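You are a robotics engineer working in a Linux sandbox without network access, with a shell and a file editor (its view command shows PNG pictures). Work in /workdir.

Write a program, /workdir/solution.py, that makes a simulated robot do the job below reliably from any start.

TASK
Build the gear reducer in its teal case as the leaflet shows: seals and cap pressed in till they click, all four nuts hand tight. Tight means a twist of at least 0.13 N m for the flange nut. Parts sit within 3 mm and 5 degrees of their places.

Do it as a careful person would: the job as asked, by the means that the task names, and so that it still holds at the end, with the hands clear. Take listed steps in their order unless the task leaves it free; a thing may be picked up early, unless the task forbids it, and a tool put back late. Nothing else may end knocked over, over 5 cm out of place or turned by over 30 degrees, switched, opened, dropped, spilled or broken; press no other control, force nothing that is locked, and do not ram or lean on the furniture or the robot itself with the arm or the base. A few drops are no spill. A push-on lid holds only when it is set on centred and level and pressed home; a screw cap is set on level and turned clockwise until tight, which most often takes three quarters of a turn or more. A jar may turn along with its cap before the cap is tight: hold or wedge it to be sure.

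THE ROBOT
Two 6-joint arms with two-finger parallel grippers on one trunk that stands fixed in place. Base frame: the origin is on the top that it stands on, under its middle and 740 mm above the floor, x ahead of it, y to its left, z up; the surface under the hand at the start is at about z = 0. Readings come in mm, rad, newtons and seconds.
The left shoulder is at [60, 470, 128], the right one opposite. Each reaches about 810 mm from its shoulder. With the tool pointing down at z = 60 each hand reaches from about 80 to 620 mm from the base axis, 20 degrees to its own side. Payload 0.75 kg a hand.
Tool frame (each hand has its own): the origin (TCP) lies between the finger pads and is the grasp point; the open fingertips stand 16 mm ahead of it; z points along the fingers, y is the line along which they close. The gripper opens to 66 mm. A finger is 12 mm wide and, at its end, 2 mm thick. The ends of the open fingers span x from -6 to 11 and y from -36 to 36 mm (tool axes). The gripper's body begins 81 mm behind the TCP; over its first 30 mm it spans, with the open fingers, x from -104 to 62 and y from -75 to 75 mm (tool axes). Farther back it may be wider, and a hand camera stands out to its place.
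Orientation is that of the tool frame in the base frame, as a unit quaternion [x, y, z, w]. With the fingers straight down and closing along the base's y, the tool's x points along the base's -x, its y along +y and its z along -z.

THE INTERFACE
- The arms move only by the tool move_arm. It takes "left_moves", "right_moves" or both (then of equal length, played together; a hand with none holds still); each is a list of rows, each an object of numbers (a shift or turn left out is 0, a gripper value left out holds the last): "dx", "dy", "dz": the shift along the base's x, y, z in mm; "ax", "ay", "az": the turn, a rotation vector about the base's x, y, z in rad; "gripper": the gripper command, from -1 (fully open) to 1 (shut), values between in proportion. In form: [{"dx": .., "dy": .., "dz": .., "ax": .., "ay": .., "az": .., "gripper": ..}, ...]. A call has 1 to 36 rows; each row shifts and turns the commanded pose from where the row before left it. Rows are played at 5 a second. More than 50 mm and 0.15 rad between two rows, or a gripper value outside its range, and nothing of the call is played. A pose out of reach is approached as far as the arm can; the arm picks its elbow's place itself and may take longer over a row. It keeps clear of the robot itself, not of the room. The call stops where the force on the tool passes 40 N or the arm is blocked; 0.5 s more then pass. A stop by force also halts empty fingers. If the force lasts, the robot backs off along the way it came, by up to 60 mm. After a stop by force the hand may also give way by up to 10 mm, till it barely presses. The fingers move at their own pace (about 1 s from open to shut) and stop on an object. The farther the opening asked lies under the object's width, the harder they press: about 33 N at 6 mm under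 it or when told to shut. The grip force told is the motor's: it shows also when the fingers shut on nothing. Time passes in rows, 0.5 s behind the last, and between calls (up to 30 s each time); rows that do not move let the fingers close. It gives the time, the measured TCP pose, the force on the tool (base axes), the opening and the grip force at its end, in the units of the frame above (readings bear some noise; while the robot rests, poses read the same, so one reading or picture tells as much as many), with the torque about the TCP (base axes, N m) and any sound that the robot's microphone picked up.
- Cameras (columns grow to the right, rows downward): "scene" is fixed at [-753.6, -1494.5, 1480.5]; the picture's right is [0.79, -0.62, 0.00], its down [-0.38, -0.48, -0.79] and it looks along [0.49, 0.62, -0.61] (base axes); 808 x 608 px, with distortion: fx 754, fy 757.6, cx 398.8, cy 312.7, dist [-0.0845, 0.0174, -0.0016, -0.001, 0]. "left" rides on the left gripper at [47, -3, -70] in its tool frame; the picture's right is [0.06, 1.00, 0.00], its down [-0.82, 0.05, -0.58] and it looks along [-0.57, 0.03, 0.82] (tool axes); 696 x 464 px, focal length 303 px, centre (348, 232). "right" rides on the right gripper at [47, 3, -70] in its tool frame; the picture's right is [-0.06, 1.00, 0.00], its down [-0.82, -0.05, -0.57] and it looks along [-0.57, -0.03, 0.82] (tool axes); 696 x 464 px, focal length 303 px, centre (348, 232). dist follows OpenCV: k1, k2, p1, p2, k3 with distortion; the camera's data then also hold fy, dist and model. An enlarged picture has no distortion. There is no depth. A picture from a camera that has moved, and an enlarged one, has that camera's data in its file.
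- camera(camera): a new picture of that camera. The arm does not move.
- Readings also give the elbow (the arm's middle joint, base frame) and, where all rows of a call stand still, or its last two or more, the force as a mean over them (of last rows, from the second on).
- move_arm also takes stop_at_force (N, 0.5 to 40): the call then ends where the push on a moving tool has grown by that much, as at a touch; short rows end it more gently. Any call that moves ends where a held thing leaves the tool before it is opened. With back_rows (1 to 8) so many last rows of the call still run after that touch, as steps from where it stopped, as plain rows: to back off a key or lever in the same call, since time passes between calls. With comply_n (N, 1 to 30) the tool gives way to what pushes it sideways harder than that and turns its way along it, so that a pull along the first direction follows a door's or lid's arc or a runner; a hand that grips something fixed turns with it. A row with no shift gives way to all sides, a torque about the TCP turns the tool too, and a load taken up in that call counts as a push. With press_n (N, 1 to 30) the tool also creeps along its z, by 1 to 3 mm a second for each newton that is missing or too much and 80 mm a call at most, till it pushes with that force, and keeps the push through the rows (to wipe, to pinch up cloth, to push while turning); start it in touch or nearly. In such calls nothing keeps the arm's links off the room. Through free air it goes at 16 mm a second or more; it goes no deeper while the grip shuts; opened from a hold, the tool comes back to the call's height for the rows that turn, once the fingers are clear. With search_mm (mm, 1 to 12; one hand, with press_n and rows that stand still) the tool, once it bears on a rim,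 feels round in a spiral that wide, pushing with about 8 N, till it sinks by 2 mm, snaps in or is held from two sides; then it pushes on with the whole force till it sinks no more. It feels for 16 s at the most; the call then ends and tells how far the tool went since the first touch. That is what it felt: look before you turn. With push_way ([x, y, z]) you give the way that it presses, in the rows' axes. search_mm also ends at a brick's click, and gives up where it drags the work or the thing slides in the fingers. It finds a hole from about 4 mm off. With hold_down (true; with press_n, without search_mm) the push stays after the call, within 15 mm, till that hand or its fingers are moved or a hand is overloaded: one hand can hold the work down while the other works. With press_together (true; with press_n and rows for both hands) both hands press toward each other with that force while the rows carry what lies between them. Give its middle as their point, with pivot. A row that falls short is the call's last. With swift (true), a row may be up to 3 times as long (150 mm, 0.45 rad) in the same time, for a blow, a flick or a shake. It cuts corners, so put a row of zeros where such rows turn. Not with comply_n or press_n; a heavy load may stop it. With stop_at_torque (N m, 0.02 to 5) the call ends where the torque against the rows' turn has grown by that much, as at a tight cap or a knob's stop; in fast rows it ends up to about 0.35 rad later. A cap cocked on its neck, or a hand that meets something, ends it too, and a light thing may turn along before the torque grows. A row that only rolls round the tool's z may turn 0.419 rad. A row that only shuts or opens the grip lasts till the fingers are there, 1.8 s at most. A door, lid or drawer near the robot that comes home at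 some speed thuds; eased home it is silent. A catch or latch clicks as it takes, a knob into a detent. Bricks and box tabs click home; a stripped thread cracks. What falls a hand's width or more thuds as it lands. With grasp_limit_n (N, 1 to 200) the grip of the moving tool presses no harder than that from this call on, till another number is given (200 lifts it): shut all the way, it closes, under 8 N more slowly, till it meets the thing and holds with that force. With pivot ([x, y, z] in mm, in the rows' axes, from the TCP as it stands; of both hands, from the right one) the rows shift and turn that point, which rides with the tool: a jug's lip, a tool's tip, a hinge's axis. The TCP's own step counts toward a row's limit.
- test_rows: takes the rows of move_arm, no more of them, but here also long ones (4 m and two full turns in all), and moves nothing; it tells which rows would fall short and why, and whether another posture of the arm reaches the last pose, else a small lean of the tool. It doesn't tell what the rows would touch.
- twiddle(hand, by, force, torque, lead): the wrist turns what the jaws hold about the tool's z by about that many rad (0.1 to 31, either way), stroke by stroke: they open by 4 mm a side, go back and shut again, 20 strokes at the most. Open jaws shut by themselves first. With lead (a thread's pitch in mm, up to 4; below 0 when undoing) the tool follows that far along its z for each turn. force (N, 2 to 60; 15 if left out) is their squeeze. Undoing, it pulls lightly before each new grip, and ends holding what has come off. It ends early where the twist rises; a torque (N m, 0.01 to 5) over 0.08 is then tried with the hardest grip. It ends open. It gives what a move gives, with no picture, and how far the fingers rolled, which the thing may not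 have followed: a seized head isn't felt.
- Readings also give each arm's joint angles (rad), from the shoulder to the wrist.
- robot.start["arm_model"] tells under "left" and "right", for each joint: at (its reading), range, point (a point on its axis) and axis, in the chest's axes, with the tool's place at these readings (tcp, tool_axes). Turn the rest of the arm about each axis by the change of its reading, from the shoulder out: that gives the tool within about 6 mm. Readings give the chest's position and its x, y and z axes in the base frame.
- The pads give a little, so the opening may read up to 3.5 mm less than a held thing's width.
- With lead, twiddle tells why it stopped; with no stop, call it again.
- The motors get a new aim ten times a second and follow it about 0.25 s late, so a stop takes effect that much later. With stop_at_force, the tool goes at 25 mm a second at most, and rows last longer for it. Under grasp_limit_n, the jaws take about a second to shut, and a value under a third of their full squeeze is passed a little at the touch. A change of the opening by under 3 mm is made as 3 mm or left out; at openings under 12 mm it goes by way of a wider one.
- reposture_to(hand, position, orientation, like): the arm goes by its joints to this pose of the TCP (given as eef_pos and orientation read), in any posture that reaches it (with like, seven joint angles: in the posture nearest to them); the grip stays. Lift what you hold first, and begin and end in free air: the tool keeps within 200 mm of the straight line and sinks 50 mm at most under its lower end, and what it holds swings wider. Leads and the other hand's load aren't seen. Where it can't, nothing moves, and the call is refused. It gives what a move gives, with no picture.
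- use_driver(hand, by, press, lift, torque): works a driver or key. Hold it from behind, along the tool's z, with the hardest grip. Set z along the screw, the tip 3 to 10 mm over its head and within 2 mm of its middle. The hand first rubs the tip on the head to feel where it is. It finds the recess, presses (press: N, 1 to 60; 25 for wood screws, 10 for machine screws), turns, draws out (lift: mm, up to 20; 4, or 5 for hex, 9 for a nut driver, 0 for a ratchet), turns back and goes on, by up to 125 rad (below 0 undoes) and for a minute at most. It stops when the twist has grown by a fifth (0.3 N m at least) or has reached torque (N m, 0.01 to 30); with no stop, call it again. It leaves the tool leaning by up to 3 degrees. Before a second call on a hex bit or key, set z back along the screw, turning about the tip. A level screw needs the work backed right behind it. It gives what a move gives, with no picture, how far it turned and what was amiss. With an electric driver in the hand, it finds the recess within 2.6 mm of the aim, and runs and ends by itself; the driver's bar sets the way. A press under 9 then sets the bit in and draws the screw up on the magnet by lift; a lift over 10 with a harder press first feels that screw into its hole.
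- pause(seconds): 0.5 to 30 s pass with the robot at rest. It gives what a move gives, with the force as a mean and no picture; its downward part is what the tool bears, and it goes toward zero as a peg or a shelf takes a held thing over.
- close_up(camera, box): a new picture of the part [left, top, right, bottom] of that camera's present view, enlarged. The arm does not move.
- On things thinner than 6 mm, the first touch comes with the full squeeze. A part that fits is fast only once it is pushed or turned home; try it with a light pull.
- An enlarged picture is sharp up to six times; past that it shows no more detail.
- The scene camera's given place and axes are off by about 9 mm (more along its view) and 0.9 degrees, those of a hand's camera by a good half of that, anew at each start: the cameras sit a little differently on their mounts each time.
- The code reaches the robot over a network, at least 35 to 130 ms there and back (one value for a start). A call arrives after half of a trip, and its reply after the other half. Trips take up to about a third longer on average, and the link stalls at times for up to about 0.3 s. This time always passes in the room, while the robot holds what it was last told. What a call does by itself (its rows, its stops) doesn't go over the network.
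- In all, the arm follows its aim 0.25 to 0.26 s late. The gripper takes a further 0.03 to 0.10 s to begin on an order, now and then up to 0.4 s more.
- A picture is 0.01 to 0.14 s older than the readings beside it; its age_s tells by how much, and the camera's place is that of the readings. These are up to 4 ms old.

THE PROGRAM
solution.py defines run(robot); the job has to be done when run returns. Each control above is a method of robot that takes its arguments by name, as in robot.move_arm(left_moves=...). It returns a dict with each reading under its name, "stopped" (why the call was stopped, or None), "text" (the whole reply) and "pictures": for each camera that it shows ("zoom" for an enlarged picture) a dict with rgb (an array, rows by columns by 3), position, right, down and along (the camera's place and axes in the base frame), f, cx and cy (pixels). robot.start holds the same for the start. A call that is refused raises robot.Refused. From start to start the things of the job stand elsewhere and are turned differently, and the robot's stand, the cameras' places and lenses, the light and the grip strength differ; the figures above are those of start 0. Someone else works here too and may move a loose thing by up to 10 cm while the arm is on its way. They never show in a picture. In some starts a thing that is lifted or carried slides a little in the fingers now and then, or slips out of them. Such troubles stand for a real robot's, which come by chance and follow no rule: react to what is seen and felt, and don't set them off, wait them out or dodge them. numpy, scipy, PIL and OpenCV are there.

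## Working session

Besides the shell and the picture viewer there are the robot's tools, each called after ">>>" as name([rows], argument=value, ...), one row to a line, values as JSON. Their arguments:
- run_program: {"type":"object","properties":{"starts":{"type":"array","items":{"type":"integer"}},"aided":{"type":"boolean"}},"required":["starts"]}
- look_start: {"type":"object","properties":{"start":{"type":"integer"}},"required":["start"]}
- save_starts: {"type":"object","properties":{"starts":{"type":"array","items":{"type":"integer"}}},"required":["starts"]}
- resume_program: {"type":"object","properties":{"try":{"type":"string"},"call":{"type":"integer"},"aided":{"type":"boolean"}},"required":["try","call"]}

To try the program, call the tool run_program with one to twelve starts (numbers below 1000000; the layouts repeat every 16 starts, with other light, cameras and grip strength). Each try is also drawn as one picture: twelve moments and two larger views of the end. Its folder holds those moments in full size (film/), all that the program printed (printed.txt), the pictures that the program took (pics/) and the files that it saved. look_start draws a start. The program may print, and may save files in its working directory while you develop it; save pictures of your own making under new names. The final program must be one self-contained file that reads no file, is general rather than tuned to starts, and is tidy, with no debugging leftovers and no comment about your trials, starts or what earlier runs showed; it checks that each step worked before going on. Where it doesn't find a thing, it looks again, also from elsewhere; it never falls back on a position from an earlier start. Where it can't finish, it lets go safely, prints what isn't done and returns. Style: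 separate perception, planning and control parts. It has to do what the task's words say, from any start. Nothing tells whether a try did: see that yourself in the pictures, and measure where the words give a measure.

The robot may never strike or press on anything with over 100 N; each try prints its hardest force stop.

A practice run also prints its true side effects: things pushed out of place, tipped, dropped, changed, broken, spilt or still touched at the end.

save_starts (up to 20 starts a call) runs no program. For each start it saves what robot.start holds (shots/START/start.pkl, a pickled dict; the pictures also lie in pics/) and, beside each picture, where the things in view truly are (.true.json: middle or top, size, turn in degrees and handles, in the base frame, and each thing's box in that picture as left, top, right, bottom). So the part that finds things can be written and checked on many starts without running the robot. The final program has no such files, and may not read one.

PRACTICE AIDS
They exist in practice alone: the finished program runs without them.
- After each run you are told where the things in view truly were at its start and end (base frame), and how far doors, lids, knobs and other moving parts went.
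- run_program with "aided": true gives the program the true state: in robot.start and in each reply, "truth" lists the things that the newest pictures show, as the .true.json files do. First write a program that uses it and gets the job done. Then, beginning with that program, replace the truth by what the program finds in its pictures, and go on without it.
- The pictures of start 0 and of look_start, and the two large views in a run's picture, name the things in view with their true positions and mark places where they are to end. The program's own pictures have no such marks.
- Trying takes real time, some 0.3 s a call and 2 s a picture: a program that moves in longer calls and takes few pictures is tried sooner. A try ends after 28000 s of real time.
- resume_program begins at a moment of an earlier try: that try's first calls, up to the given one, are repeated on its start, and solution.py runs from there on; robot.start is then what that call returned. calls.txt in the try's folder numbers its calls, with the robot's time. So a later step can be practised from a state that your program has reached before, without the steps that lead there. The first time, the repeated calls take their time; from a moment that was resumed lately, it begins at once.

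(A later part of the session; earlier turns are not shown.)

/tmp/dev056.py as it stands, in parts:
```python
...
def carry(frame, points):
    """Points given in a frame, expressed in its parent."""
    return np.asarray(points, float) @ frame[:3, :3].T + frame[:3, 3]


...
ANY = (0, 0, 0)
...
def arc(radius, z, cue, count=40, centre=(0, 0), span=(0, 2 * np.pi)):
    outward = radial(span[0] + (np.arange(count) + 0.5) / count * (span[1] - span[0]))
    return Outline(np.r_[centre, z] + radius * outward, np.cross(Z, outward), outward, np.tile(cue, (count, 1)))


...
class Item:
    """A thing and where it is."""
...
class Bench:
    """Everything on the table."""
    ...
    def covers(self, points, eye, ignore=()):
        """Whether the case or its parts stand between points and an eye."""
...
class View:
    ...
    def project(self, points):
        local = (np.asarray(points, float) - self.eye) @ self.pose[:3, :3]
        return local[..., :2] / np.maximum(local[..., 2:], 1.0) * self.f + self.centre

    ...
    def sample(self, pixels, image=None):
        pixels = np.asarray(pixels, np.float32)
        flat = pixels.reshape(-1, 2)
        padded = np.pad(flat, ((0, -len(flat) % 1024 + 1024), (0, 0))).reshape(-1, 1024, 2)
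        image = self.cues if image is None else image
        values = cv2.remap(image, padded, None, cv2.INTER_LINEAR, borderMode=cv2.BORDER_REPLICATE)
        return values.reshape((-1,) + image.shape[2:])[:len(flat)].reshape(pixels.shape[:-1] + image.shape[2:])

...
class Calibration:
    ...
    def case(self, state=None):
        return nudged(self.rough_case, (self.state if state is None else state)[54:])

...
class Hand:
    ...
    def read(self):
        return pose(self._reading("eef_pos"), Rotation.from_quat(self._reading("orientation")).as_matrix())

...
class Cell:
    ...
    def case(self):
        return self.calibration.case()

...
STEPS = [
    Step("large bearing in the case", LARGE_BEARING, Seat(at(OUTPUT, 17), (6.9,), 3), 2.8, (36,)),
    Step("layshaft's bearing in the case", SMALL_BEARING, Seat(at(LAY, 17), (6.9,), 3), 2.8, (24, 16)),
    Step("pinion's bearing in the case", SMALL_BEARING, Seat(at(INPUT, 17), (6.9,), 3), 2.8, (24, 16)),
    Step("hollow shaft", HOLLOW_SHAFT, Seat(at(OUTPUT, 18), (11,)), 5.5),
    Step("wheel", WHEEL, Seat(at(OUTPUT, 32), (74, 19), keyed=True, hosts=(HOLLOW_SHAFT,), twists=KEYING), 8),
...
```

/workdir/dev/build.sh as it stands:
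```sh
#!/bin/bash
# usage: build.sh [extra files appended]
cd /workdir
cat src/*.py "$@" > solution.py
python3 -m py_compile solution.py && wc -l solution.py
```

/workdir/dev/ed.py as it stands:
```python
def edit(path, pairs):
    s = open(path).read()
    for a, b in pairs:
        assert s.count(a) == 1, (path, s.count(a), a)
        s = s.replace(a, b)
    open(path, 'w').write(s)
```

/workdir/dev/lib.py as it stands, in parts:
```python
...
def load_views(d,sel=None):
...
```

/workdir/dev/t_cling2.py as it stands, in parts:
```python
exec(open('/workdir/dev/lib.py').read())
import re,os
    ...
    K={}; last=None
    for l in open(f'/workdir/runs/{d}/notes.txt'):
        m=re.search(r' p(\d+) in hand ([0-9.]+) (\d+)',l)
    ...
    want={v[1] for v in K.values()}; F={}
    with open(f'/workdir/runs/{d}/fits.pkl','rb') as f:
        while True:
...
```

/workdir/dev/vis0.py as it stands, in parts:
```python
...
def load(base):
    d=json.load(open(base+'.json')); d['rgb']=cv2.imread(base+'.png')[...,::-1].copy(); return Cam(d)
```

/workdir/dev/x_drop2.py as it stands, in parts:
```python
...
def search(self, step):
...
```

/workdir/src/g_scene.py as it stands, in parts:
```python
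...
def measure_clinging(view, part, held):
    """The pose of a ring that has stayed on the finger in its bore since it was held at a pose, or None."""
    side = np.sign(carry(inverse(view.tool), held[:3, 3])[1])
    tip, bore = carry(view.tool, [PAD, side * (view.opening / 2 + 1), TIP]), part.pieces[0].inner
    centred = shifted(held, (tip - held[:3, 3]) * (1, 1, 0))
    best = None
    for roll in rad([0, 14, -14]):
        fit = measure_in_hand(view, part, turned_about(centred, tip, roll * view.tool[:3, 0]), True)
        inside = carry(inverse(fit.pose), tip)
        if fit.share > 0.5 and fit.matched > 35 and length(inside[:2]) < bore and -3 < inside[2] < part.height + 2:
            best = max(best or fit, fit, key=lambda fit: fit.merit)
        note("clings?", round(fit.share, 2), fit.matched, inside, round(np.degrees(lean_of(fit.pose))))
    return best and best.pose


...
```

```bash
cd /workdir; python - <<'EOF'
exec(open('/workdir/dev/ed.py').read())
edit('src/g_scene.py',[('fit.share > 0.5 and fit.matched > 35 and','fit.share > 0.55 and fit.matched > 42 and')])
EOF
cat > dev/t_col4.py <<'EOF'
exec(open('/workdir/dev/lib.py').read())
import re,os
names=[s.name for s in STEPS]
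out=[]
for d in sys.argv[1:]:
    K={}
    for l in open(f'/workdir/runs/{d}/notes.txt'):
        m=re.search(r' p(\d+) INSPECT ([a-z]+ bearing) ([0-9.]+) (\d+) \[(.*)\]',l)
        if m and float(m.group(3))>0.45: K[int(m.group(1))]=(m.group(2),float(m.group(3)),int(m.group(4)),np.array(m.group(5).split(),float))
    F={}
    with open(f'/workdir/runs/{d}/fits.pkl','rb') as f:
        while True:
            try: n,name,matched,share,T,pts=pickle.load(f)
            except EOFError: break
            if n in K and matched==K[n][2] and abs(share-K[n][1])<0.006: F[n]=T
    for v in load_views(d,lambda e:e['n'] in F):
        n=v.e['n']; k=names.index(v.e['tag']); case=v.e['case']
        B=Bench(case,[]); B.fitted=[Item(s.part,case@s.seat.pose) for s in STEPS[:k+1]]; it=B.fitted[-1]
        top = carry(F[n], arc(it.part.radius - 5, it.part.height-1, ANY).points)
        top = top[~B.covers(top, v.eye, ignore=[it])]
        if len(top): out.append((np.percentile(v.sample(v.project(top))[:,1],[20,50]).round(2).tolist(),d,n,*K[n][:3],K[n][3][:3].round().tolist(),len(top)))
for o in sorted(out)[:40]: print(o)
print(len(out))
EOF
timeout 560 python dev/t_col4.py $(ls runs | grep -E '^0(45|48|5[0-6])')
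```

```text
([-0.39, -0.22], '056_start1021', 283, 'small bearing', 0.54, 61, [-6.0, 8.0, 40.0], 40)
([-0.39, -0.22], '056_start1021', 330, 'small bearing', 0.52, 59, [-6.0, 9.0, 40.0], 40)
([-0.38, -0.21], '056_start1021', 295, 'small bearing', 0.52, 59, [-5.0, 8.0, 41.0], 40)
([-0.36, -0.24], '056_start1021', 287, 'small bearing', 0.56, 63, [-6.0, 9.0, 40.0], 40)
([-0.35, -0.23], '056_start1021', 279, 'small bearing', 0.54, 61, [-6.0, 8.0, 40.0], 40)
([-0.34, -0.23], '056_start1021', 277, 'small bearing', 0.53, 59, [-5.0, 8.0, 39.0], 40)
([-0.34, -0.22], '056_start1021', 291, 'small bearing', 0.51, 58, [-5.0, 8.0, 40.0], 40)
([-0.29, -0.24], '056_start1021', 328, 'small bearing', 0.58, 66, [4.0, 9.0, 40.0], 40)
([-0.09, -0.02], '055_start1013', 110, 'large bearing', 0.64, 16, [-9.0, -4.0, -2.0], 18)
([-0.08, 0.52], '055_start1013', 108, 'large bearing', 0.5, 13, [0.0, 0.0, 1.0], 30)
([0.39, 0.43], '050_start38', 203, 'small bearing', 0.67, 77, [0.0, -0.0, -1.0], 31)
([0.42, 0.68], '053_start1009', 271, 'small bearing', 0.51, 77, [1.0, 6.0, -6.0], 40)
([0.44, 0.47], '045_start43', 190, 'small bearing', 0.79, 92, [1.0, -1.0, -2.0], 31)
([0.44, 0.48], '045_start43', 80, 'small bearing', 0.77, 116, [1.0, -1.0, -2.0], 40)
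([0.44, 0.49], '056_start1018', 223, 'small bearing', 0.71, 82, [1.0, -1.0, -2.0], 31)
([0.44, 0.51], '056_start1022', 228, 'small bearing', 0.67, 77, [0.0, 0.0, -1.0], 30)
([0.46, 0.52], '048_start36', 74, 'small bearing', 0.76, 114, [0.0, -0.0, -1.0], 40)
([0.46, 0.53], '051_start1013', 54, 'large bearing', 0.85, 128, [0.0, -0.0, 0.0], 40)
([0.47, 0.5], '050_start58', 105, 'small bearing', 0.73, 110, [0.0, -1.0, -1.0], 40)
([0.47, 0.51], '051_start1013', 81, 'small bearing', 0.76, 114, [0.0, 0.0, -0.0], 40)
([0.47, 0.51], '055_start1013', 62, 'large bearing', 0.67, 10, [0.0, -0.0, 17.0], 40)
([0.47, 0.51], '055_start1013', 186, 'small bearing', 0.76, 114, [0.0, -1.0, -1.0], 40)
([0.47, 0.52], '056_start1021', 155, 'small bearing', 0.73, 110, [0.0, -0.0, -1.0], 40)
([0.47, 0.53], '050_start54', 73, 'small bearing', 0.79, 119, [1.0, -1.0, -3.0], 40)
([0.47, 0.53], '056_start1026', 180, 'small bearing', 0.65, 75, [0.0, -0.0, -1.0], 31)
([0.48, 0.51], '056_start1017', 103, 'small bearing', 0.74, 111, [0.0, -0.0, -1.0], 40)
([0.48, 0.52], '048_start54', 80, 'small bearing', 0.73, 109, [2.0, -1.0, -4.0], 40)
([0.48, 0.52], '050_start59', 76, 'small bearing', 0.74, 111, [0.0, -0.0, -0.0], 40)
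([0.48, 0.52], '051_start1014', 73, 'small bearing', 0.75, 113, [2.0, -2.0, -4.0], 40)
([0.48, 0.52], '056_start1016', 76, 'small bearing', 0.75, 113, [1.0, -1.0, -1.0], 40)
([0.48, 0.52], '056_start1019', 76, 'small bearing', 0.73, 110, [0.0, 0.0, -0.0], 40)
([0.48, 0.53], '050_start61', 79, 'small bearing', 0.73, 109, [0.0, -1.0, -1.0], 40)
([0.48, 0.54], '050_start61', 76, 'small bearing', 0.76, 114, [2.0, -1.0, -4.0], 40)
([0.49, 0.52], '051_start1013', 63, 'small bearing', 0.75, 113, [0.0, -1.0, -1.0], 40)
([0.49, 0.52], '056_start1018', 114, 'small bearing', 0.74, 111, [0.0, -1.0, -1.0], 40)
([0.49, 0.53], '048_start54', 83, 'small bearing', 0.69, 103, [1.0, -1.0, -2.0], 40)
([0.49, 0.53], '050_start58', 90, 'small bearing', 0.75, 113, [1.0, -1.0, -1.0], 40)
([0.49, 0.53], '051_start1013', 192, 'small bearing', 0.66, 76, [0.0, -0.0, -0.0], 31)
([0.49, 0.53], '051_start1014', 76, 'small bearing', 0.77, 116, [1.0, -1.0, -1.0], 40)
([0.49, 0.54], '048_start47', 79, 'small bearing', 0.75, 112, [0.0, -0.0, -1.0], 40)
388
```

```bash
cd /workdir; ls; wc -l src/*; cat src/d_zparts.py
```

```text
__pycache__
dev
final.py
lay.py
pics
runs
shots
solution.py
src
start0
   118 src/a_geometry.py
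   113 src/b_edges.py
    61 src/c_arm.py
    69 src/d_shapes.py
   424 src/d_zparts.py
   192 src/e_vision.py
    83 src/f_calibration.py
   224 src/g_scene.py
   170 src/g_survey.py
   112 src/g_tstrays.py
   277 src/h_plan.py
   273 src/k_hand.py
   129 src/l_cell.py
   458 src/m_skills.py
   236 src/n_job.py
  2939 total

# ======================================================================================
# GEOMETRY: the parts
# ======================================================================================


class Prism:
    """An upright piece of a thing, between the heights low and high."""

    def distance(self, points, footed=False):
        """Signed distance from the piece. A footed piece reaches down to the table."""
        along = points[..., 2] - self.high
        return from_block(self.across(points), along if footed else np.maximum(along, self.low - points[..., 2]))

    def corners(self):
        return np.vstack([self.border() + z * Z for z in (self.low, self.high)])


@dataclass
class Tube(Prism):
    """A round piece. A drawn tube's flanks belong to the part's outline."""
    inner: float
    outer: float
    low: float
    high: float
    centre: tuple = (0.0, 0.0)
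    drawn: bool = True

    def across(self, points):
        radius = np.hypot(points[..., 0] - self.centre[0], points[..., 1] - self.centre[1])
        return np.maximum(radius - self.outer, self.inner - radius if self.inner else -np.inf)

    def border(self):
        return arc(self.outer, 0, ANY, 24, self.centre).points


class Hexagon(Tube):
    """A piece with six flats, one of them across the x axis."""

    def across(self, points):
        flats = (points @ radial(np.arange(6) * np.pi / 3).T).max(-1)
        return np.maximum(flats - self.outer, self.inner - np.hypot(points[..., 0], points[..., 1]))


@dataclass
class Block(Prism):
    half: tuple
    low: float
    high: float
    centre: tuple = (0.0, 0.0)
    drawn = False

    def across(self, points):
        return from_block(*np.moveaxis(abs(points[..., :2] - self.centre) - self.half, -1, 0))

    def border(self):
        return np.c_[np.array([[1, 1], [-1, 1], [-1, -1], [1, -1]]) * self.half + self.centre, np.zeros(4)]


class Wedge(Block):
    """A block whose top slopes down to the table on the side of -x."""

    def distance(self, points, footed=False):
        run = points[..., 0] - self.centre[0] + self.half[0]
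        slope = np.arctan2(self.high, 2 * self.half[0])
        return np.maximum(super().distance(points, footed), (points[..., 2] - 3) * np.cos(slope) - run * np.sin(slope))


@dataclass
class Wall(Prism):
    """A piece that follows the case's wall."""
    low: float
    high: float
    drawn = False

    def across(self, points):
        return np.maximum(OUTSIDE.distance(points), -INSIDE.distance(points))

    def border(self):
        return OUTSIDE.outline(0, ANY, 8).points


class Floor(Wall):
    """A piece that fills the case but for its pockets."""

    def across(self, points):
        pockets = [radius - np.hypot(points[..., 0], points[..., 1] - y) for y, radius in POCKETS.items()]
        return np.max([OUTSIDE.distance(points), *pockets], axis=0)


@dataclass(frozen=True)
class Grip:
    """Where the pads close on a part: between two heights, on something of this width."""
    width: float
    low: float
    high: float
    aside: float = 0.0          # how far the pads' middle lies off the centre, along their line
    centre: tuple = (0.0, 0.0)
    facings: tuple = ()         # in the part's frame; any will do if none is given
    room: float = 7.0           # the gap on each side before the fingers close
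    ease: float = 7.0           # the gap on each side after they have let go
    toll: float = 0.0           # how much less it is liked than the usual grip


@dataclass(eq=False)
class Part:
    """A kind of thing. Its frame lies in its underside, on its axis."""
    name: str
    pieces: list
    edges: list = ()
    grips: list = ()
    swatches: list = ()         # (colour, points) as seen from above
    fold: int = 0               # how often its outline repeats in a turn; 0 if it is round
    tumbles: tuple = ()         # the angles at which it lies when it has fallen over
    side_grips: list = ()       # further grips for when it has fallen over
    heavy: bool = False         # whether an arm at long reach can hardly lift it
    matt: bool = False          # whether its sides look darker than its top
    reaches: tuple = (1.5, 1.0, 0.8, 0.6, 0.5)      # how far its edges are looked for, round by round
    plain: float = 0.45         # the share of its edges that shows in a close view when it is there
    tone: tuple = ()            # if its seat looks much like it: weights on the cues, and the least that its top gives

    def __post_init__(self):
        self.hull = np.vstack([piece.corners() for piece in self.pieces])
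        self.height = float(self.hull[:, 2].max())
        self.radius = float(np.hypot(*self.hull[:, :2].T).max())

    def distance(self, points, footed=False):
        return np.min([piece.distance(points, footed) for piece in self.pieces], axis=0)

    def resting(self, tilt, spin):
        """The part's pose on the table, with its top fallen by this tilt towards this direction."""
        axes = turn(spin * Z) @ turn(tilt * Y)
        return pose(-(self.hull @ axes[2]).min() * Z, axes)

    def __call__(self, eye):
        """The part's edges that an eye can see."""
        sides = [flanks(tube.outer, tube.low + 1, tube.high - 1, eye, ANY, int(tube.high - tube.low) // 2, tube.centre)
                 for tube in self.pieces if tube.drawn and tube.high - tube.low > 5]
        edges = Outline.join(self.edges)
        outline = Outline.join([edges.shaded(eye) if self.matt else edges] + sides)
        return outline[in_sight(outline.points, eye, lambda points: self.distance(points) < -0.4)]


def ring(radius, z, centre=(0, 0)):
    return arc(radius, z, ANY, 12, centre).points


def grid(xs, ys, z):
    return np.array([[x, y, z] for x in xs for y in ys], float)


def box_grid(low, high, pitch):
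    grids = np.meshgrid(*(np.linspace(a, b, int((b - a) / pitch) + 2) for a, b in zip(low, high)))
    return np.stack(grids, -1).reshape(-1, 3)


def teeth(count, root, tip, z):
    """The tooth flanks on a gear's face, with a gap on the x axis."""
    pieces = []
    for angle in (np.arange(count) + 0.5) * 2 * np.pi / count:
        for side in (1, -1):
            pieces.append(segment([root + 0.8, 1.6 * side, z], [tip - 0.5, 0.7 * side, z], side * Y, ANY, 2)
                          .placed(pose(axes=turn(angle * Z))))
    return Outline.join(pieces)


def hexagon(across, z):
    sides = [segment([across / 2, -across * 0.25, z], [across / 2, across * 0.25, z], X, ANY, 6)]
    return Outline.join([sides[0].placed(pose(axes=turn(k * np.pi / 3 * Z))) for k in range(6)])


def wall_grips(bore, outer, height):
    """Grips on a ring with one finger in its bore, where it must not jam by going deep or by opening."""
    chord, depth = np.sqrt(bore ** 2 - 6 ** 2), min(5.0, bore / 2)
    return [Grip(outer - chord, height - depth, height, side * (outer + chord) / 2,
                 room=min(7.0, chord - 0.8), ease=min(7.0, chord - 2.6), toll=6) for side in (1, -1)]


def bearing(name, bore, inner_ring, outer_ring, outer, height):
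    return Part(name, [Tube(bore, outer, 0, height, drawn=False)],
                [arc(inner_ring, height - 1.3, REDDER), arc(outer_ring, height - 1.3, LESS_RED, 60),
                 arc(outer, height - 1.3, ANY, 30), arc(bore, height - 1.3, ANY, 20)],
                [Grip(2 * outer, height - 6, height)] + wall_grips(bore, outer, height),
                [("red", ring((inner_ring + outer_ring) / 2, height)), ("not red", ring(bore - 3, height)),
                 ("table", ring(outer + 9, 0))])


def seal(name, bore, outer):
    return Part(name, [Tube(bore, outer, 0, 8)],
                [edge for z in (7, 0.8) for edge in (arc(outer, z, ANY, 60), arc(bore, z, ANY, 30).as_hole())],
                [Grip(2 * outer, 3, 8)] + wall_grips(bore, outer, 8),
                [("black", ring(outer - 5, 8)), ("not black", ring(bore - 5, 4)), ("table", ring(outer + 7, 0))],
                tone=(DARKER, -4.35))


SMALL_BEARING = bearing("small bearing", 7.55, 10.1, 15.05, 17.5, 11)
LARGE_BEARING = bearing("large bearing", 12.55, 15.25, 20.65, 23.5, 12)
SMALL_SEAL, LARGE_SEAL = seal("small seal", 7.65, 19), seal("large seal", 12.65, 25)

CAP = Part("cap", [Tube(0, 19, 0, 8)], [arc(19, 7, ANY, 60), arc(19, 0.6, LESS_YELLOW, 60)], [Grip(38, 3, 8)],
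           [("yellow", ring(14, 8)), ("not rough", ring(5, 8)), ("table", ring(26, 0))], tone=(YELLOWER, 0.65))

SLEEVE = Part("sleeve", [Tube(12.7, 16.1, 0, 16.5, drawn=False)],
              [arc(16.1, 15.7, ANY, 60), arc(12.7, 15.7, ANY, 50), arc(16.1, 0.5, ANY, 30)],
              [Grip(32.2, 6, 16.5)] + wall_grips(12.7, 16.1, 16.5),
              [("rough", ring(14.5, 14)), ("dim", ring(7, 8)), ("not rough", ring(2, 8)), ("table", ring(26, 0))],
              plain=0.55)

NUT = Part("nut", [Tube(5.3, 10.6, 0, 2.3), Hexagon(5.3, 8.5, 2.3, 12, drawn=False)],
           [hexagon(15.8, 12), hexagon(17, 11.25), hexagon(17, 2.6)]
           + [arc(radius, z, ANY, 30) for radius, z in ((5.93, 12), (5.32, 11.3), (5.32, 0.3), (10.5, 2.1), (10.8, 0.3))],
           [Grip(17, 4.5, 12, facings=tuple(np.pi / 6 + np.arange(6) * np.pi / 3), room=6),
            Grip(18, 4, 12, room=5, toll=7)],
           [("grey", ring(7, 12)), ("rough", ring(5, 12)), ("dim", ring(1.5, 12)), ("table", ring(19, 0))],
           fold=6, reaches=(0.7, 0.5, 0.35, 0.3, 0.3), plain=0.65)

KEY = Outline.join([segment([14.5, -2.2, 33], [14.5, 2.2, 33], X, ANY, 8)]
                   + [segment([12.5, 2.65 * side, 33], [14.2, 2.65 * side, 33], side * Y, ANY, 8) for side in (1, -1)]
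                   + [segment([14.55, 2.65 * side, 18], [14.55, 2.65 * side, 31], side * Y, ANY, 8) for side in (1, -1)])
HOLLOW_SHAFT = Part("hollow shaft", [Tube(8, 12.25, 14, 88), Tube(8, 15.5, 11.5, 14), Tube(8, 12.25, 0, 11.5)],
                    [arc(7.85, 86.8, BRIGHTER, 40), arc(12.25, 86.7, ANY, 50), arc(15.5, 13.4, ANY, 50), arc(12.25, 1, ANY, 30)],
                    [Grip(24.5, 68, 88)],
                    [("rough", ring(9, 88)), ("grey", ring(10, 88)), ("dim", ring(3, 88)), ("not table", ring(5, 70)), ("not table", ring(14, 12))],
                    tumbles=(rad(92.5),), side_grips=[Grip(24.5, 74, 84), Grip(24.5, 42, 52)])

PINION = Part("input pinion",
              [Tube(0, 7.25, 57.5, 104), Tube(0, 10, 48, 57.5), Tube(0, 15.8, 30, 48), Tube(0, 10, 10.5, 30), Tube(0, 7.25, 0, 10.5)],
              [arc(6.2, 104, ANY, 30), arc(7.25, 103.2, ANY, 30), arc(10, 56.7, ANY, 30), arc(10, 48, ANY, 20), arc(10, 11.2, ANY, 20),
               arc(7.25, 1, ANY, 20), teeth(14, 11.5, 16, 48)],
              [Grip(14.5, 82, 104)],
              [("grey", ring(3, 104)), ("not grey", ring(22, 104)), ("rough", ring(13, 48)), ("grey", ring(12, 48)),
               ("not rough", ring(27, 42))],
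              fold=14, tumbles=(rad(98),),
              side_grips=[Grip(14.5, 90, 98), Grip(14.5, 62, 72), Grip(31, 34, 44, toll=2), Grip(20, 14, 24, toll=4)])

LAYSHAFT = Part("layshaft",
                [Tube(0, 7.25, 57.5, 68), Tube(0, 10, 46, 57.5), Tube(0, 33, 34, 46, drawn=False), Tube(0, 15, 13, 34),
                 Tube(0, 10, 10.5, 13), Tube(0, 7.25, 0, 10.5), Tube(35, 35.8, 34, 46)],
                [arc(7.25, 66.8, ANY, 24), arc(9.7, 57.4, ANY, 24), arc(27, 45.7, BRIGHTER, 60), arc(13, 45.7, ANY, 30),
                 arc(7.25, 1, ANY, 20), teeth(34, 31.3, 35.8, 45.7)],
                [Grip(20, 47.5, 57.5)],
                [("grey", ring(21, 46)), ("rough", ring(34, 44)), ("table", ring(50, 30))], fold=34, tumbles=(rad(50),),
                side_grips=[Grip(14.5, 59.5, 68, toll=6)], heavy=True)

KEYWAY = Outline.join([segment([16.2, -3.3, 26], [16.2, 3.3, 26], X, ANY, 10)]
                      + [segment([13, 3.9 * side, 26], [15.8, 3.9 * side, 26], side * Y, ANY, 6) for side in (1, -1)])
WHEEL = Part("wheel", [Tube(12.6, 19.2, 0, 26, drawn=False), Tube(12.6, 45.5, 0, 9, drawn=False), Tube(36.2, 45.5, 0, 12)],
             [arc(13.1, 26, ANY, 40, span=(0.4, 2 * np.pi - 0.4)), arc(18.9, 26, ANY, 50), arc(36.2, 12, ANY, 80),
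              arc(41.1, 12, ANY, 44, span=(-np.pi / 44, 87 * np.pi / 44)), teeth(44, 40.7, 45, 12)],
             [Grip(38.4, 14.5, 26)],
             [("bronze", ring(29, 12)), ("rough", ring(43, 12)), ("dim", ring(5, 20)), ("table", ring(56, 0))],
             fold=44, heavy=True)


def between_ears(oval, z):
    outline = oval.outline(z, ANY)
    return outline[from_studs(outline.points) > 17]


# For each boss of the cover: its place and the radii of its opening, its mouth and its outside.
BOSSES = [(-57.75, 17.0, 25.55, 28.45), (0.0, 11.5, 19.15, 22.85), (47.7, 11.5, 19.15, 22.85)]
EAR_TOP, BOSS_TOP = 16.0, 23.0
COVER_SIDE = between_ears(Oval(-57.6, 58.05, 47.55, 44.2), 6.3)
COVER = Part("cover",
             [Tube(mouth, outer, 6, BOSS_TOP, (0, y), drawn=False) for y, _, mouth, outer in BOSSES]
             + [Tube(5.5, 10.9, 0, EAR_TOP, tuple(stud), drawn=False) for stud in STUDS]
             + [Tube(opening, radius, 0, 6, (0, y), drawn=False) for (y, opening, _, _), radius in zip(BOSSES, (57.5, 50, 44))],
             [arc(mouth, BOSS_TOP, DARKER, 36, (0, y)).as_hole() for y, _, mouth, _ in BOSSES]
             + [arc(outer, BOSS_TOP, DARKER, 36, (0, y)) for y, _, _, outer in BOSSES]
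             + [arc(5.43, EAR_TOP, ANY, 20, stud).as_hole() for stud in STUDS]
             + [arc(10.85, EAR_TOP, ANY, 24, stud) for stud in STUDS] + [COVER_SIDE],
             [Grip(45.6, 9, 23, facings=(np.pi / 2, -np.pi / 2), room=6)],
             [("teal", OUTSIDE.grown(-6).outline(4, ANY, 4).points), ("not teal", COVER_SIDE.points[::6] * (1.15, 1.07, 0)),
              ("teal", np.vstack([ring(8, 14, stud)[::2] for stud in STUDS]))], fold=1, matt=True)

GASKET = Part("gasket",
              [Tube(5.6, 11.3, 0, 2, tuple(stud)) for stud in STUDS] + [Wall(0, 2)],
              [between_ears(Oval(-57.1, 58.25, 47.73, 44.4), 2), Oval(-57.66, 50.72, 48.4, 36.6).outline(2, ANY).as_hole()]
              + [arc(5.42, 2, ANY, 24, stud).as_hole() for stud in STUDS]
              + [arc(11.48, 2, ANY, 16, stud, np.pi * (stud[0] < 0) + np.array([-1.3, 1.3])) for stud in STUDS],
              [Grip(7.5, low, 2, centre=(side * 46.9, 4.0), toll=toll,
                    facings=(side * OUTSIDE.taper + np.pi / 2, side * OUTSIDE.taper - np.pi / 2))
               for low, toll in ((-3, 0), (0.1, 20)) for side in (1, -1)],
              [("green", OUTSIDE.grown(-3.3).outline(2, ANY, 6).points + 5 * Z), ("not green", ring(25, 7)),
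               ("green", np.vstack([ring(8, 7, stud)[::2] for stud in STUDS]))], fold=1, matt=True)

CASE = Part("case",
            [Block((83.4, 121.15), 0, PLATE_TOP, (0, -13.15)), Wall(0, RIM)]
            + [Tube(0, 11.1, 0, RIM, tuple(stud), drawn=False) for stud in STUDS]
            + [Tube(0, 4.9, RIM, STUD_TOP, tuple(stud)) for stud in STUDS],
            [arc(radius, FLOOR, REDDER, 36, (0, y)) for y, radius in POCKETS.items()] + [rim_outline()])
CASE_FLOOR = Part("case's floor", [Floor(0, FLOOR)] + [Tube(0, radius + 2, 0, POCKET_FLOOR, (0, y)) for y, radius in POCKETS.items()])
MAST = Part("mast", [Tube(0, 55, 0, 40), Tube(0, 50, 0, 600)])
PEDESTAL = Part("arm's foot", [Tube(0, 108, 0, 22), Tube(0, 65, 0, 170)])
RACK_FLOOR = 4.0
RACK = Part("rack", [Block((27, 103), 0, 14)], fold=2,
            swatches=[("pale", grid((-18, 18), range(-90, 91, 20), 12)), ("not pale", grid((-34, 34), range(-90, 91, 20), 12)),
                      ("not pale", grid((-15, 0, 15), (-112, 112), 12))])
TRAY = Part("tray", [Block((80, 78), 0, 3, (0, -13))] + [Block((80, 4), 0, 10, (0, y)) for y in (-85, -11, 59)])
LEAFLET = Part("leaflet", [Wedge((58, 213), 0, 275, (57, 0))], fold=1,
               swatches=[("pale", grid((4,), range(-200, 201, 25), 6)), ("not table", grid((20, 40), range(-200, 201, 50), 30)),
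                         ("table", grid((-8,), range(-200, 201, 25), 0)), ("table", grid((0, 12), (-226, 226), 0))])


@dataclass(eq=False)
class Item:
    """A thing and where it is."""
    part: Part
    pose: np.ndarray

    @property
    def place(self):
        return self.pose[:3, 3]

    @property
    def middle(self):
        return carry(self.pose, self.part.height / 2 * Z)

    @property
    def hull(self):
        return carry(self.pose, self.part.hull)

    @property
    def footprint(self):
        return cv2.convexHull(self.hull[:, :2].astype(np.float32))

    @property
    def upright(self):
        return lean_of(self.pose) < rad(20)

    def distance(self, points, footed=False):
        return self.part.distance(carry(inverse(self.pose), points), footed and self.upright)

    def outline(self, eye):
        return self.part(carry(inverse(self.pose), eye)).placed(self.pose)


class Bench:
    """Everything on the table."""

    def __init__(self, case, fixtures):
        self.case, self.fixtures, self.loose, self.fitted = Item(CASE, case), fixtures, [], []
        self.bare_spots = []        # (place, radius) of patches of bare table

    def things(self, ignore=()):
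        return [item for item in [self.case] + self.fixtures + self.fitted + self.loose if item not in ignore]

    def fitted_one(self, part):
        return next((item for item in self.fitted if item.part is part), None)

    def on_case(self, item):
        return item.place[2] > PLATE_TOP + 4 and self.case.part.pieces[0].across(carry(inverse(self.case.pose), item.place)) < 0

    def on_table(self, item):
        """Whether a part rests on the table, the rack or the tray in one of its usual poses."""
        usual = min(abs(lean_of(item.pose) - tilt) for tilt in (0, *item.part.tumbles)) < rad(3.5)
        return usual and item.hull[:, 2].min() < max(self.grounds(item.part, item.pose)) + 4.5

    def knows(self, item):
        """Whether a like part is already known to be at this place."""
        return any(other.part is item.part and length(other.middle - item.middle) < 6 for other in self.things())

    def grounds(self, part, frame):
        """The heights of what a part may rest on at this place."""
        if part is GASKET:
            return TRAY.height, 0.0
        in_rack = any(item.part is RACK and item.distance(frame[:3, 3], footed=True) < -8 for item in self.fixtures)
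        return (RACK_FLOOR if in_rack and part.tumbles and lean_of(frame) < rad(20) else 0.0,)

    def has_room_for(self, item):
        """Whether a part's place is not taken by something else."""
        bearers = (TRAY,) if item.part is GASKET else (RACK,) if item.place[2] > 0 and item.upright else ()
        own = item.footprint
        others = [other.footprint for other in self.things([item]) if other.part not in bearers]
        return all(cv2.intersectConvexConvex(own, other)[0] < 0.3 * min(cv2.contourArea(own), cv2.contourArea(other))
                   for other in others)

    def free_spots(self, item):
        """Places on the table with room around them for a part."""
        radius = np.linalg.norm((item.hull - item.middle)[:, :2], axis=1).max()
        clearance = self.clearance([item], radius + 22)
        return [place for place, bare in self.bare_spots if bare > radius and clearance(place[None]) >= radius + 22]

    def clearance(self, ignore=(), enough=12.0):
        """A function that tells how near points come to anything on their way down from above."""
        boxes = [(item, item.hull[:, :2].min(0) - enough, item.hull.max(0) + enough) for item in self.things(ignore)]

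        def nearest(points):
            least, low, high = enough, points.min(0), points.max(0)
            for item, start, end in boxes:
                if (high[:2] > start).all() and (low < end).all():
                    near = points[(points[:, :2] > start).all(1) & (points < end).all(1)]
                    least = min(least, item.distance(near, footed=True).min(initial=enough))
            return least
        return nearest

    def covers(self, points, eye, ignore=()):
        """Whether the case or its parts stand between points and an eye."""
        items = [item for item in [self.case] + self.fitted if item not in ignore]

        def solid(probes):
            inside = np.zeros(probes.shape[:-1], bool)
            for item in items:
                near = ((probes > item.hull.min(0)) & (probes < item.hull.max(0))).all(-1)
                inside[near] |= item.distance(probes[near]) < -0.4
            return inside
        return ~in_sight(points, eye, solid)

    def uncovered(self, item):
        """The shape of a fitted part without the edges that the rest of the assembly covers."""
        def shape(eye):
            outline = item.part(eye)
            return outline[~self.covers(carry(item.pose, outline.points), carry(item.pose, eye), ignore=[item])]
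        return shape

    def assembly(self, eye):
        """The edges of the case and its parts that an eye sees, as a shape in the case's frame."""
        into_case = inverse(self.case.pose)
        outline = Outline.join([item.outline(eye) for item in [self.case] + self.fitted])
        closed = RIM + 3.5 if self.fitted_one(COVER) else RIM + 0.5 if self.fitted_one(GASKET) else 0
        outline = Outline.join([outline[outline.points[:, 2] > closed],
                                plate_outline(carry(into_case, eye)).placed(self.case.pose)])
        outline = outline[~self.covers(outline.points, eye)].placed(into_case)
        return lambda _eye: outline
```

```bash
cd /workdir; cat dev/t_col3.py; grep -n "share_in_tone" -r src | head; cat dev/b.sh
```

```text
exec(open('/workdir/dev/lib.py').read())
import re,os
names=[s.name for s in STEPS]
out=[]
for d in sys.argv[1:]:
    K={}
    for l in open(f'/workdir/runs/{d}/notes.txt'):
        m=re.search(r' p(\d+) INSPECT ([a-z]+ seal|cap) ([0-9.]+) (\d+) \[(.*)\]',l)
        if m and float(m.group(3))>0.45: K[int(m.group(1))]=(m.group(2),float(m.group(3)),int(m.group(4)),np.array(m.group(5).split(),float))
    F={}
    with open(f'/workdir/runs/{d}/fits.pkl','rb') as f:
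        while True:
            try: n,name,matched,share,T,pts=pickle.load(f)
            except EOFError: break
            if n in K and matched==K[n][2] and abs(share-K[n][1])<0.006: F[n]=T
    for v in load_views(d,lambda e:e['n'] in F):
        n=v.e['n']; k=names.index(v.e['tag']); case=v.e['case']
        B=Bench(case,[]); B.fitted=[Item(s.part,case@s.seat.pose) for s in STEPS[:k+1]]; it=B.fitted[-1]
        out.append((round(share_in_tone(v,B,it,F[n]),2),d,n,*K[n][:3]))
for o in sorted(out)[:22]: print(o)
print(len(out))
src/g_scene.py:194:def share_in_tone(view, bench, item, frame):
src/m_skills.py:320:        if fit.share > max(least, item.part.plain) and fit.matched > 24 and share_in_tone(view, bench, item, fit.pose) > 0.8:
#!/bin/bash
# dev build: src + devtools + experiment
cd /workdir; dev/build.sh dev/devtools.py "$@" && python3 -m pyflakes solution.py 2>/dev/null | grep -v 'redefinition\|imported but' | head
```

```bash
cd /workdir; cat src/g_scene.py; cat dev/t_col4.py
```

```text
# ======================================================================================
# PERCEPTION: colours and the case
# ======================================================================================

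TABLE_TINT = np.float32([0.13, 0.33])


def tints(view):
    """A view's cues with the table's brightness taken as 0 and the colour cast taken out."""
    sample = view.cues[::4, ::4][view.hidden[::4, ::4] == 0]
    table = TABLE_TINT
    for width in (0.2, 0.1, 0.07):
        near = sample[(abs(sample[:, 1:] - table) < width).all(1) & (sample[:, 0] > 4.0)]
        if len(near) < 50:
            return view.cues - np.float32([4.9, 0, 0])
        table = np.median(near[:, 1:], axis=0)
    return view.cues - np.float32(np.r_[np.median(near[:, 0]), table - TABLE_TINT])


def blobs(mask):
    """The pixels of each connected patch of a mask, the largest first."""
    _, labels, stats, _ = cv2.connectedComponentsWithStats(mask.astype(np.uint8))
    order = 1 + np.argsort(-stats[1:, cv2.CC_STAT_AREA])
    return [np.argwhere(labels == label)[:, ::-1].astype(float) for label in order[:30]]


def spot_case(views):
    """Roughly where the case stands: its floor is the largest reddish patch."""
    best, best_area = None, 1500.0
    for view in views:
        tint = tints(view)
        for pixels in blobs((tint[..., 1] > 0.42) & (tint[..., 2] < 0.45) & (view.hidden == 0))[:1]:
            points = view.on_level(pixels, FLOOR)
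            area = (view.depth(points) ** 3).sum() / view.f ** 2 / (view.eye[2] - FLOOR)
            if area > best_area:
                best, best_area = points.mean(0) * (1, 1, 0), area
    return best


def slid_on_table(view, frame, seen, height):
    """A frame moved on its own level until its point at this height appears where that of another frame does."""
    point = carry(frame, height * Z)
    return shifted(frame, view.on_level(view.project(carry(seen, height * Z)), point[2]) - point)


def search_case(view, rough, spins):
    """Fits the empty case in a view whose camera may be some degrees off."""
    starts, spot = [], spot_case([view])
    for spin in spins:
        frame = spun(rough if spot is None else pose(spot, rough[:3, :3]), spin)
        for reach in (48, 24):
            frame = slid_on_table(view, frame, best_shifts(view, empty_case, frame, reach, 3)[0], RIM / 2)
        starts.append(fit_shape(view, empty_case, frame, spread(10, 3, spin=8), [7, 6, 4, 3]))
    frame = max(starts, key=lambda fit: fit.matched).pose
    tilts = [nudged(frame, np.r_[0, 0, 0, tilt]) for tilt in 0.06 * np.array([0 * X, X, -X, Y, -Y])]
    fits = [fit_shape(view, empty_case, best_shifts(view, empty_case, tilted, 8, 2)[0], spread(10, 3), [5, 4, 3, 2, 1.5, 1, 1])
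            for tilted in tilts]
    return max(fits, key=lambda fit: fit.matched)


def fit_fingers(view, reach):
    """Finds the hand's own fingers in its picture, as a pose of the tool."""
    def shape(_eye):
        return finger_outline(view.opening)

    view.hidden[:] = 0
    starts = [best_shifts(view, shape, shifted(view.tool, depth * view.pose[:3, 2]), reach, 1)[0]
              for depth in np.linspace(-reach, reach, 1 + 2 * (reach // 4))]
    fits = [fit_shape(view, shape, start, spread(6, 0.4), [4, 3, 2, 1, 0.5, 0.5], faint=0.15) for start in starts]
    return max(fits, key=lambda fit: fit.matched)


# ======================================================================================
# PERCEPTION: measuring parts
# ======================================================================================


def best_spin(view, shape, frame, period, count):
    """Turns a shape about its axis to where its edges match best."""
    def score(turned):
        outline = seen_outline(view, shape, turned)
        return edge_score(view, outline, *view.normals(outline), 1.5) if len(outline) > 8 else -1

    return max((spun(frame, angle) for angle in (np.arange(count) / count - 0.5) * period), key=score)


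def fit_part(view, part, shape, guess, prior, reaches, start):
    """Fits a part. One with teeth or flats is turned to them first, and once more when its place is better known."""
    if part.fold < 2:
        return fit_shape(view, shape, guess, prior, reaches, start)
    fits = []
    for _ in range(2):
        start = best_spin(view, shape, start, 2 * np.pi / part.fold, 10)
        fits.append(fit_shape(view, shape, spun(guess, heading((inverse(guess) @ start)[:3, 0])), prior, reaches, start))
        start = fits[-1].pose
        if fits[-1].share > 0.8:
            break
    return max(fits, key=lambda fit: fit.matched)


def measure_on_table(view, item, reach):
    """Fits a part that stands within reach of where it is thought to be."""
    part, fits = item.part, []
    reaches = (2.5, *part.reaches) if part.fold == 1 or not item.upright else part.reaches
    for swing in [0] if item.upright else rad([0, 4, -4, 8, -8]):
        guess = turned_about(item.pose, item.middle, swing * Z)
        for seen in best_shifts(view, part, guess, reach, max(0.8, reach / 14), 1 if swing else 3):
            frame = slid_on_table(view, guess, seen, 0.6 * part.height)
            fits.append(fit_part(view, part, part, frame, spread(3, 0.3, 1.5, 5), reaches, frame))
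    best = max(fits, key=lambda fit: fit.matched)
    if part is WHEEL:
        best.pose = turned_to_keyway(view, best.pose)
    return best


def squeezed(seal_part, line):
    """The dark silhouette of a seal that the pads squeeze along a line."""
    line = unit(line * (1, 1, 0))
    across = np.cross(line, Z)
    stretch = np.eye(3) + (0.2 * np.outer(across, across) - 0.85 * np.outer(line, line)) / seal_part.radius

    def shape(eye):
        outline = seal_part(eye)
        outline = outline[outline.faces(eye) == (outline.points[:, 2] < seal_part.height / 2)]
        return Outline(outline.points @ stretch, outline.along, outline.across, np.tile(BRIGHTER, (len(outline), 1)))
    return shape


def measure_in_hand(view, part, expected, askew):
    """Fits a held part. The pads let it slide along them and pitch, but hardly anything else unless it was taken askew."""
    squashes = part in (SMALL_SEAL, LARGE_SEAL) and view.opening > 1.5 * part.radius
    shape = squeezed(part, view.tool[:3, 1] @ expected[:3, :3]) if squashes else part
    axes, pads = np.kron(np.eye(2), view.tool[:3, :3]), carry(view.tool, [PAD, 0, TIP - 3])
    prior = np.diag(np.r_[2.5, 0.6, 2.5, rad([6.0 if askew else 1.0, 3.0, 12.0 if part is NUT else 2.0])] ** 2)
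    lever = moved_origin(expected[:3, 3] - pads)
    prior = lever @ axes @ prior @ axes.T @ lever.T
    reaches = (3, 2, *part.reaches) if part.fold == 1 else part.reaches
    unmoved, *fits = (fit_shape(view, shape, expected, prior, reaches, start)
                      for start in [expected] + best_shifts(view, shape, expected, 7, 0.7, 2))
    slides = [raised(expected, -slide) for slide in (4, 8, 12, 16, -4)]
    pitches = [turned_about(expected, pads, pitch * view.tool[:3, 1]) for pitch in rad([5, -5, 10, -10, 16, -16, 23, -23, 31, -31])]
    for guess in slides + pitches:
        if max(fit.share for fit in [unmoved, *fits]) < 0.62:
            fits.append(fit_shape(view, shape, best_shifts(view, shape, guess, 9, 0.7)[0], prior, reaches))
    moved = max(fits, key=lambda fit: fit.merit)
    return moved if moved.merit > 1.12 * unmoved.merit else unmoved


def measure_clinging(view, part, held):
    """The pose of a ring that has stayed on the finger in its bore since it was held at a pose, or None."""
    side = np.sign(carry(inverse(view.tool), held[:3, 3])[1])
    tip, bore = carry(view.tool, [PAD, side * (view.opening / 2 + 1), TIP]), part.pieces[0].inner
    centred = shifted(held, (tip - held[:3, 3]) * (1, 1, 0))
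    best = None
    for roll in rad([0, 14, -14]):
        fit = measure_in_hand(view, part, turned_about(centred, tip, roll * view.tool[:3, 0]), True)
        inside = carry(inverse(fit.pose), tip)
        if fit.share > 0.55 and fit.matched > 42 and length(inside[:2]) < bore and -3 < inside[2] < part.height + 2:
            best = max(best or fit, fit, key=lambda fit: fit.merit)
        note("clings?", round(fit.share, 2), fit.matched, inside, round(np.degrees(lean_of(fit.pose))))
    return best and best.pose


def leaning_poses(view, part, shape, seat, count):
    """The poses at which the edges of a part that leans on its seat match best."""
    outline = shape(carry(inverse(seat), view.eye))
    outline = outline[::max(1, len(outline) // 120)]
    pitch, pivots = (0.035, [0]) if part.height > 30 else (0.08, [0, part.height])
    slopes = np.arange(-0.4, 0.41, pitch)
    frames = [raised(turned_about(seat, carry(seat, pivot * Z), [x, y, 0]), height)
              for x in slopes for y in slopes if np.hypot(x, y) < 0.41 for pivot in pivots for height in (0, 3, 6, 9, 12)]
    pixels, normals = (np.array(column) for column in zip(*(view.normals(outline.placed(frame)) for frame in frames)))
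    scores = edge_score(view, outline, pixels, normals, 0.8 * view.f / view.depth(seat[:3, 3]))
    return [frames[index] for index in np.argsort(-scores)[:count]]


def measure_on_case(view, part, shape, seat, highest):
    """Fits a part that has been set on its seat. It may stand too high, lean or lie off centre."""
    def guesses():
        yield from ((raised(seat, height), 0.7) for height in np.arange(0, highest + 4, 3.5))
        yield from ((frame, 1.5) for frame in leaning_poses(view, part, shape, seat, 8))
        yield from ((frame, 1.5) for frame in best_shifts(view, shape, raised(seat, highest), 12, 1, 3))

    fits = []
    for guess, doubt in guesses():
        start = best_shifts(view, shape, guess, 2 * doubt, 0.4 * doubt)[0]
        fits.append(fit_part(view, part, shape, guess, spread(doubt, 6, 4, 4), part.reaches, start))
        if fits[-1].share > part.plain + (0.22 if part.fold or part.height > 15 else 0.3):
            break
    return max(fits, key=lambda fit: fit.merit / (1 + length((fit.pose - seat)[:3, 3]) / 100))


def share_in_tone(view, bench, item, frame):
    """How much of a part's top, where nothing covers it, has the part's tone if it stands at this pose."""
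    if not item.part.tone:
        return 1.0
    weights, least = item.part.tone
    top = carry(frame, arc(item.part.radius - 5, item.part.height, ANY).points)
    top = top[~bench.covers(top, view.eye, ignore=[item])]
    return (view.sample(view.project(top)) @ weights > least).sum() / max(1, len(top))


def measure_key(view, shaft):
    """How clearly the hollow shaft's key shows, and the shaft's pose with its x through the key."""
    frame = fit_shape(view, HOLLOW_SHAFT, shaft, spread(1.5, 0.5, 1, 0.01), HOLLOW_SHAFT.reaches).pose
    angles = heading(carry(inverse(frame), view.eye)) + rad(np.arange(-52, 52.1, 0.5))
    scores = mark_scores(view, KEY, [spun(frame, angle) for angle in angles])
    return scores.max(), spun(shaft, angles[scores.argmax()])


def turned_to_keyway(view, wheel):
    """The wheel's pose turned tooth by tooth until its x lies in the keyway, if that shows clearly."""
    frames = [spun(wheel, tooth * 2 * np.pi / WHEEL.fold) for tooth in range(WHEEL.fold)]
    scores = mark_scores(view, KEYWAY, frames)
    return frames[scores.argmax()] if scores.max() > 1.3 * np.sort(scores)[-4] else wheel


def measure_assembly(view, bench):
    """Where the case appears to be from the arm's present posture."""
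    shape = bench.assembly(view.eye)
    lever = moved_origin(bench.case.place - view.tool[:3, 3])
    prior = lever @ spread(1.5, 0.3) @ lever.T
    return fit_shape(view, shape, bench.case.pose, prior, [3, 2, 1.5, 1, 0.7, 0.7])
exec(open('/workdir/dev/lib.py').read())
import re,os
names=[s.name for s in STEPS]
out=[]
for d in sys.argv[1:]:
    K={}
    for l in open(f'/workdir/runs/{d}/notes.txt'):
        m=re.search(r' p(\d+) INSPECT ([a-z]+ bearing) ([0-9.]+) (\d+) \[(.*)\]',l)
        if m and float(m.group(3))>0.45: K[int(m.group(1))]=(m.group(2),float(m.group(3)),int(m.group(4)),np.array(m.group(5).split(),float))
    F={}
    with open(f'/workdir/runs/{d}/fits.pkl','rb') as f:
        while True:
            try: n,name,matched,share,T,pts=pickle.load(f)
            except EOFError: break
            if n in K and matched==K[n][2] and abs(share-K[n][1])<0.006: F[n]=T
    for v in load_views(d,lambda e:e['n'] in F):
        n=v.e['n']; k=names.index(v.e['tag']); case=v.e['case']
        B=Bench(case,[]); B.fitted=[Item(s.part,case@s.seat.pose) for s in STEPS[:k+1]]; it=B.fitted[-1]
        top = carry(F[n], arc(it.part.radius - 5, it.part.height-1, ANY).points)
        top = top[~B.covers(top, v.eye, ignore=[it])]
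        if len(top): out.append((np.percentile(v.sample(v.project(top))[:,1],[20,50]).round(2).tolist(),d,n,*K[n][:3],K[n][3][:3].round().tolist(),len(top)))
for o in sorted(out)[:40]: print(o)
print(len(out))
```

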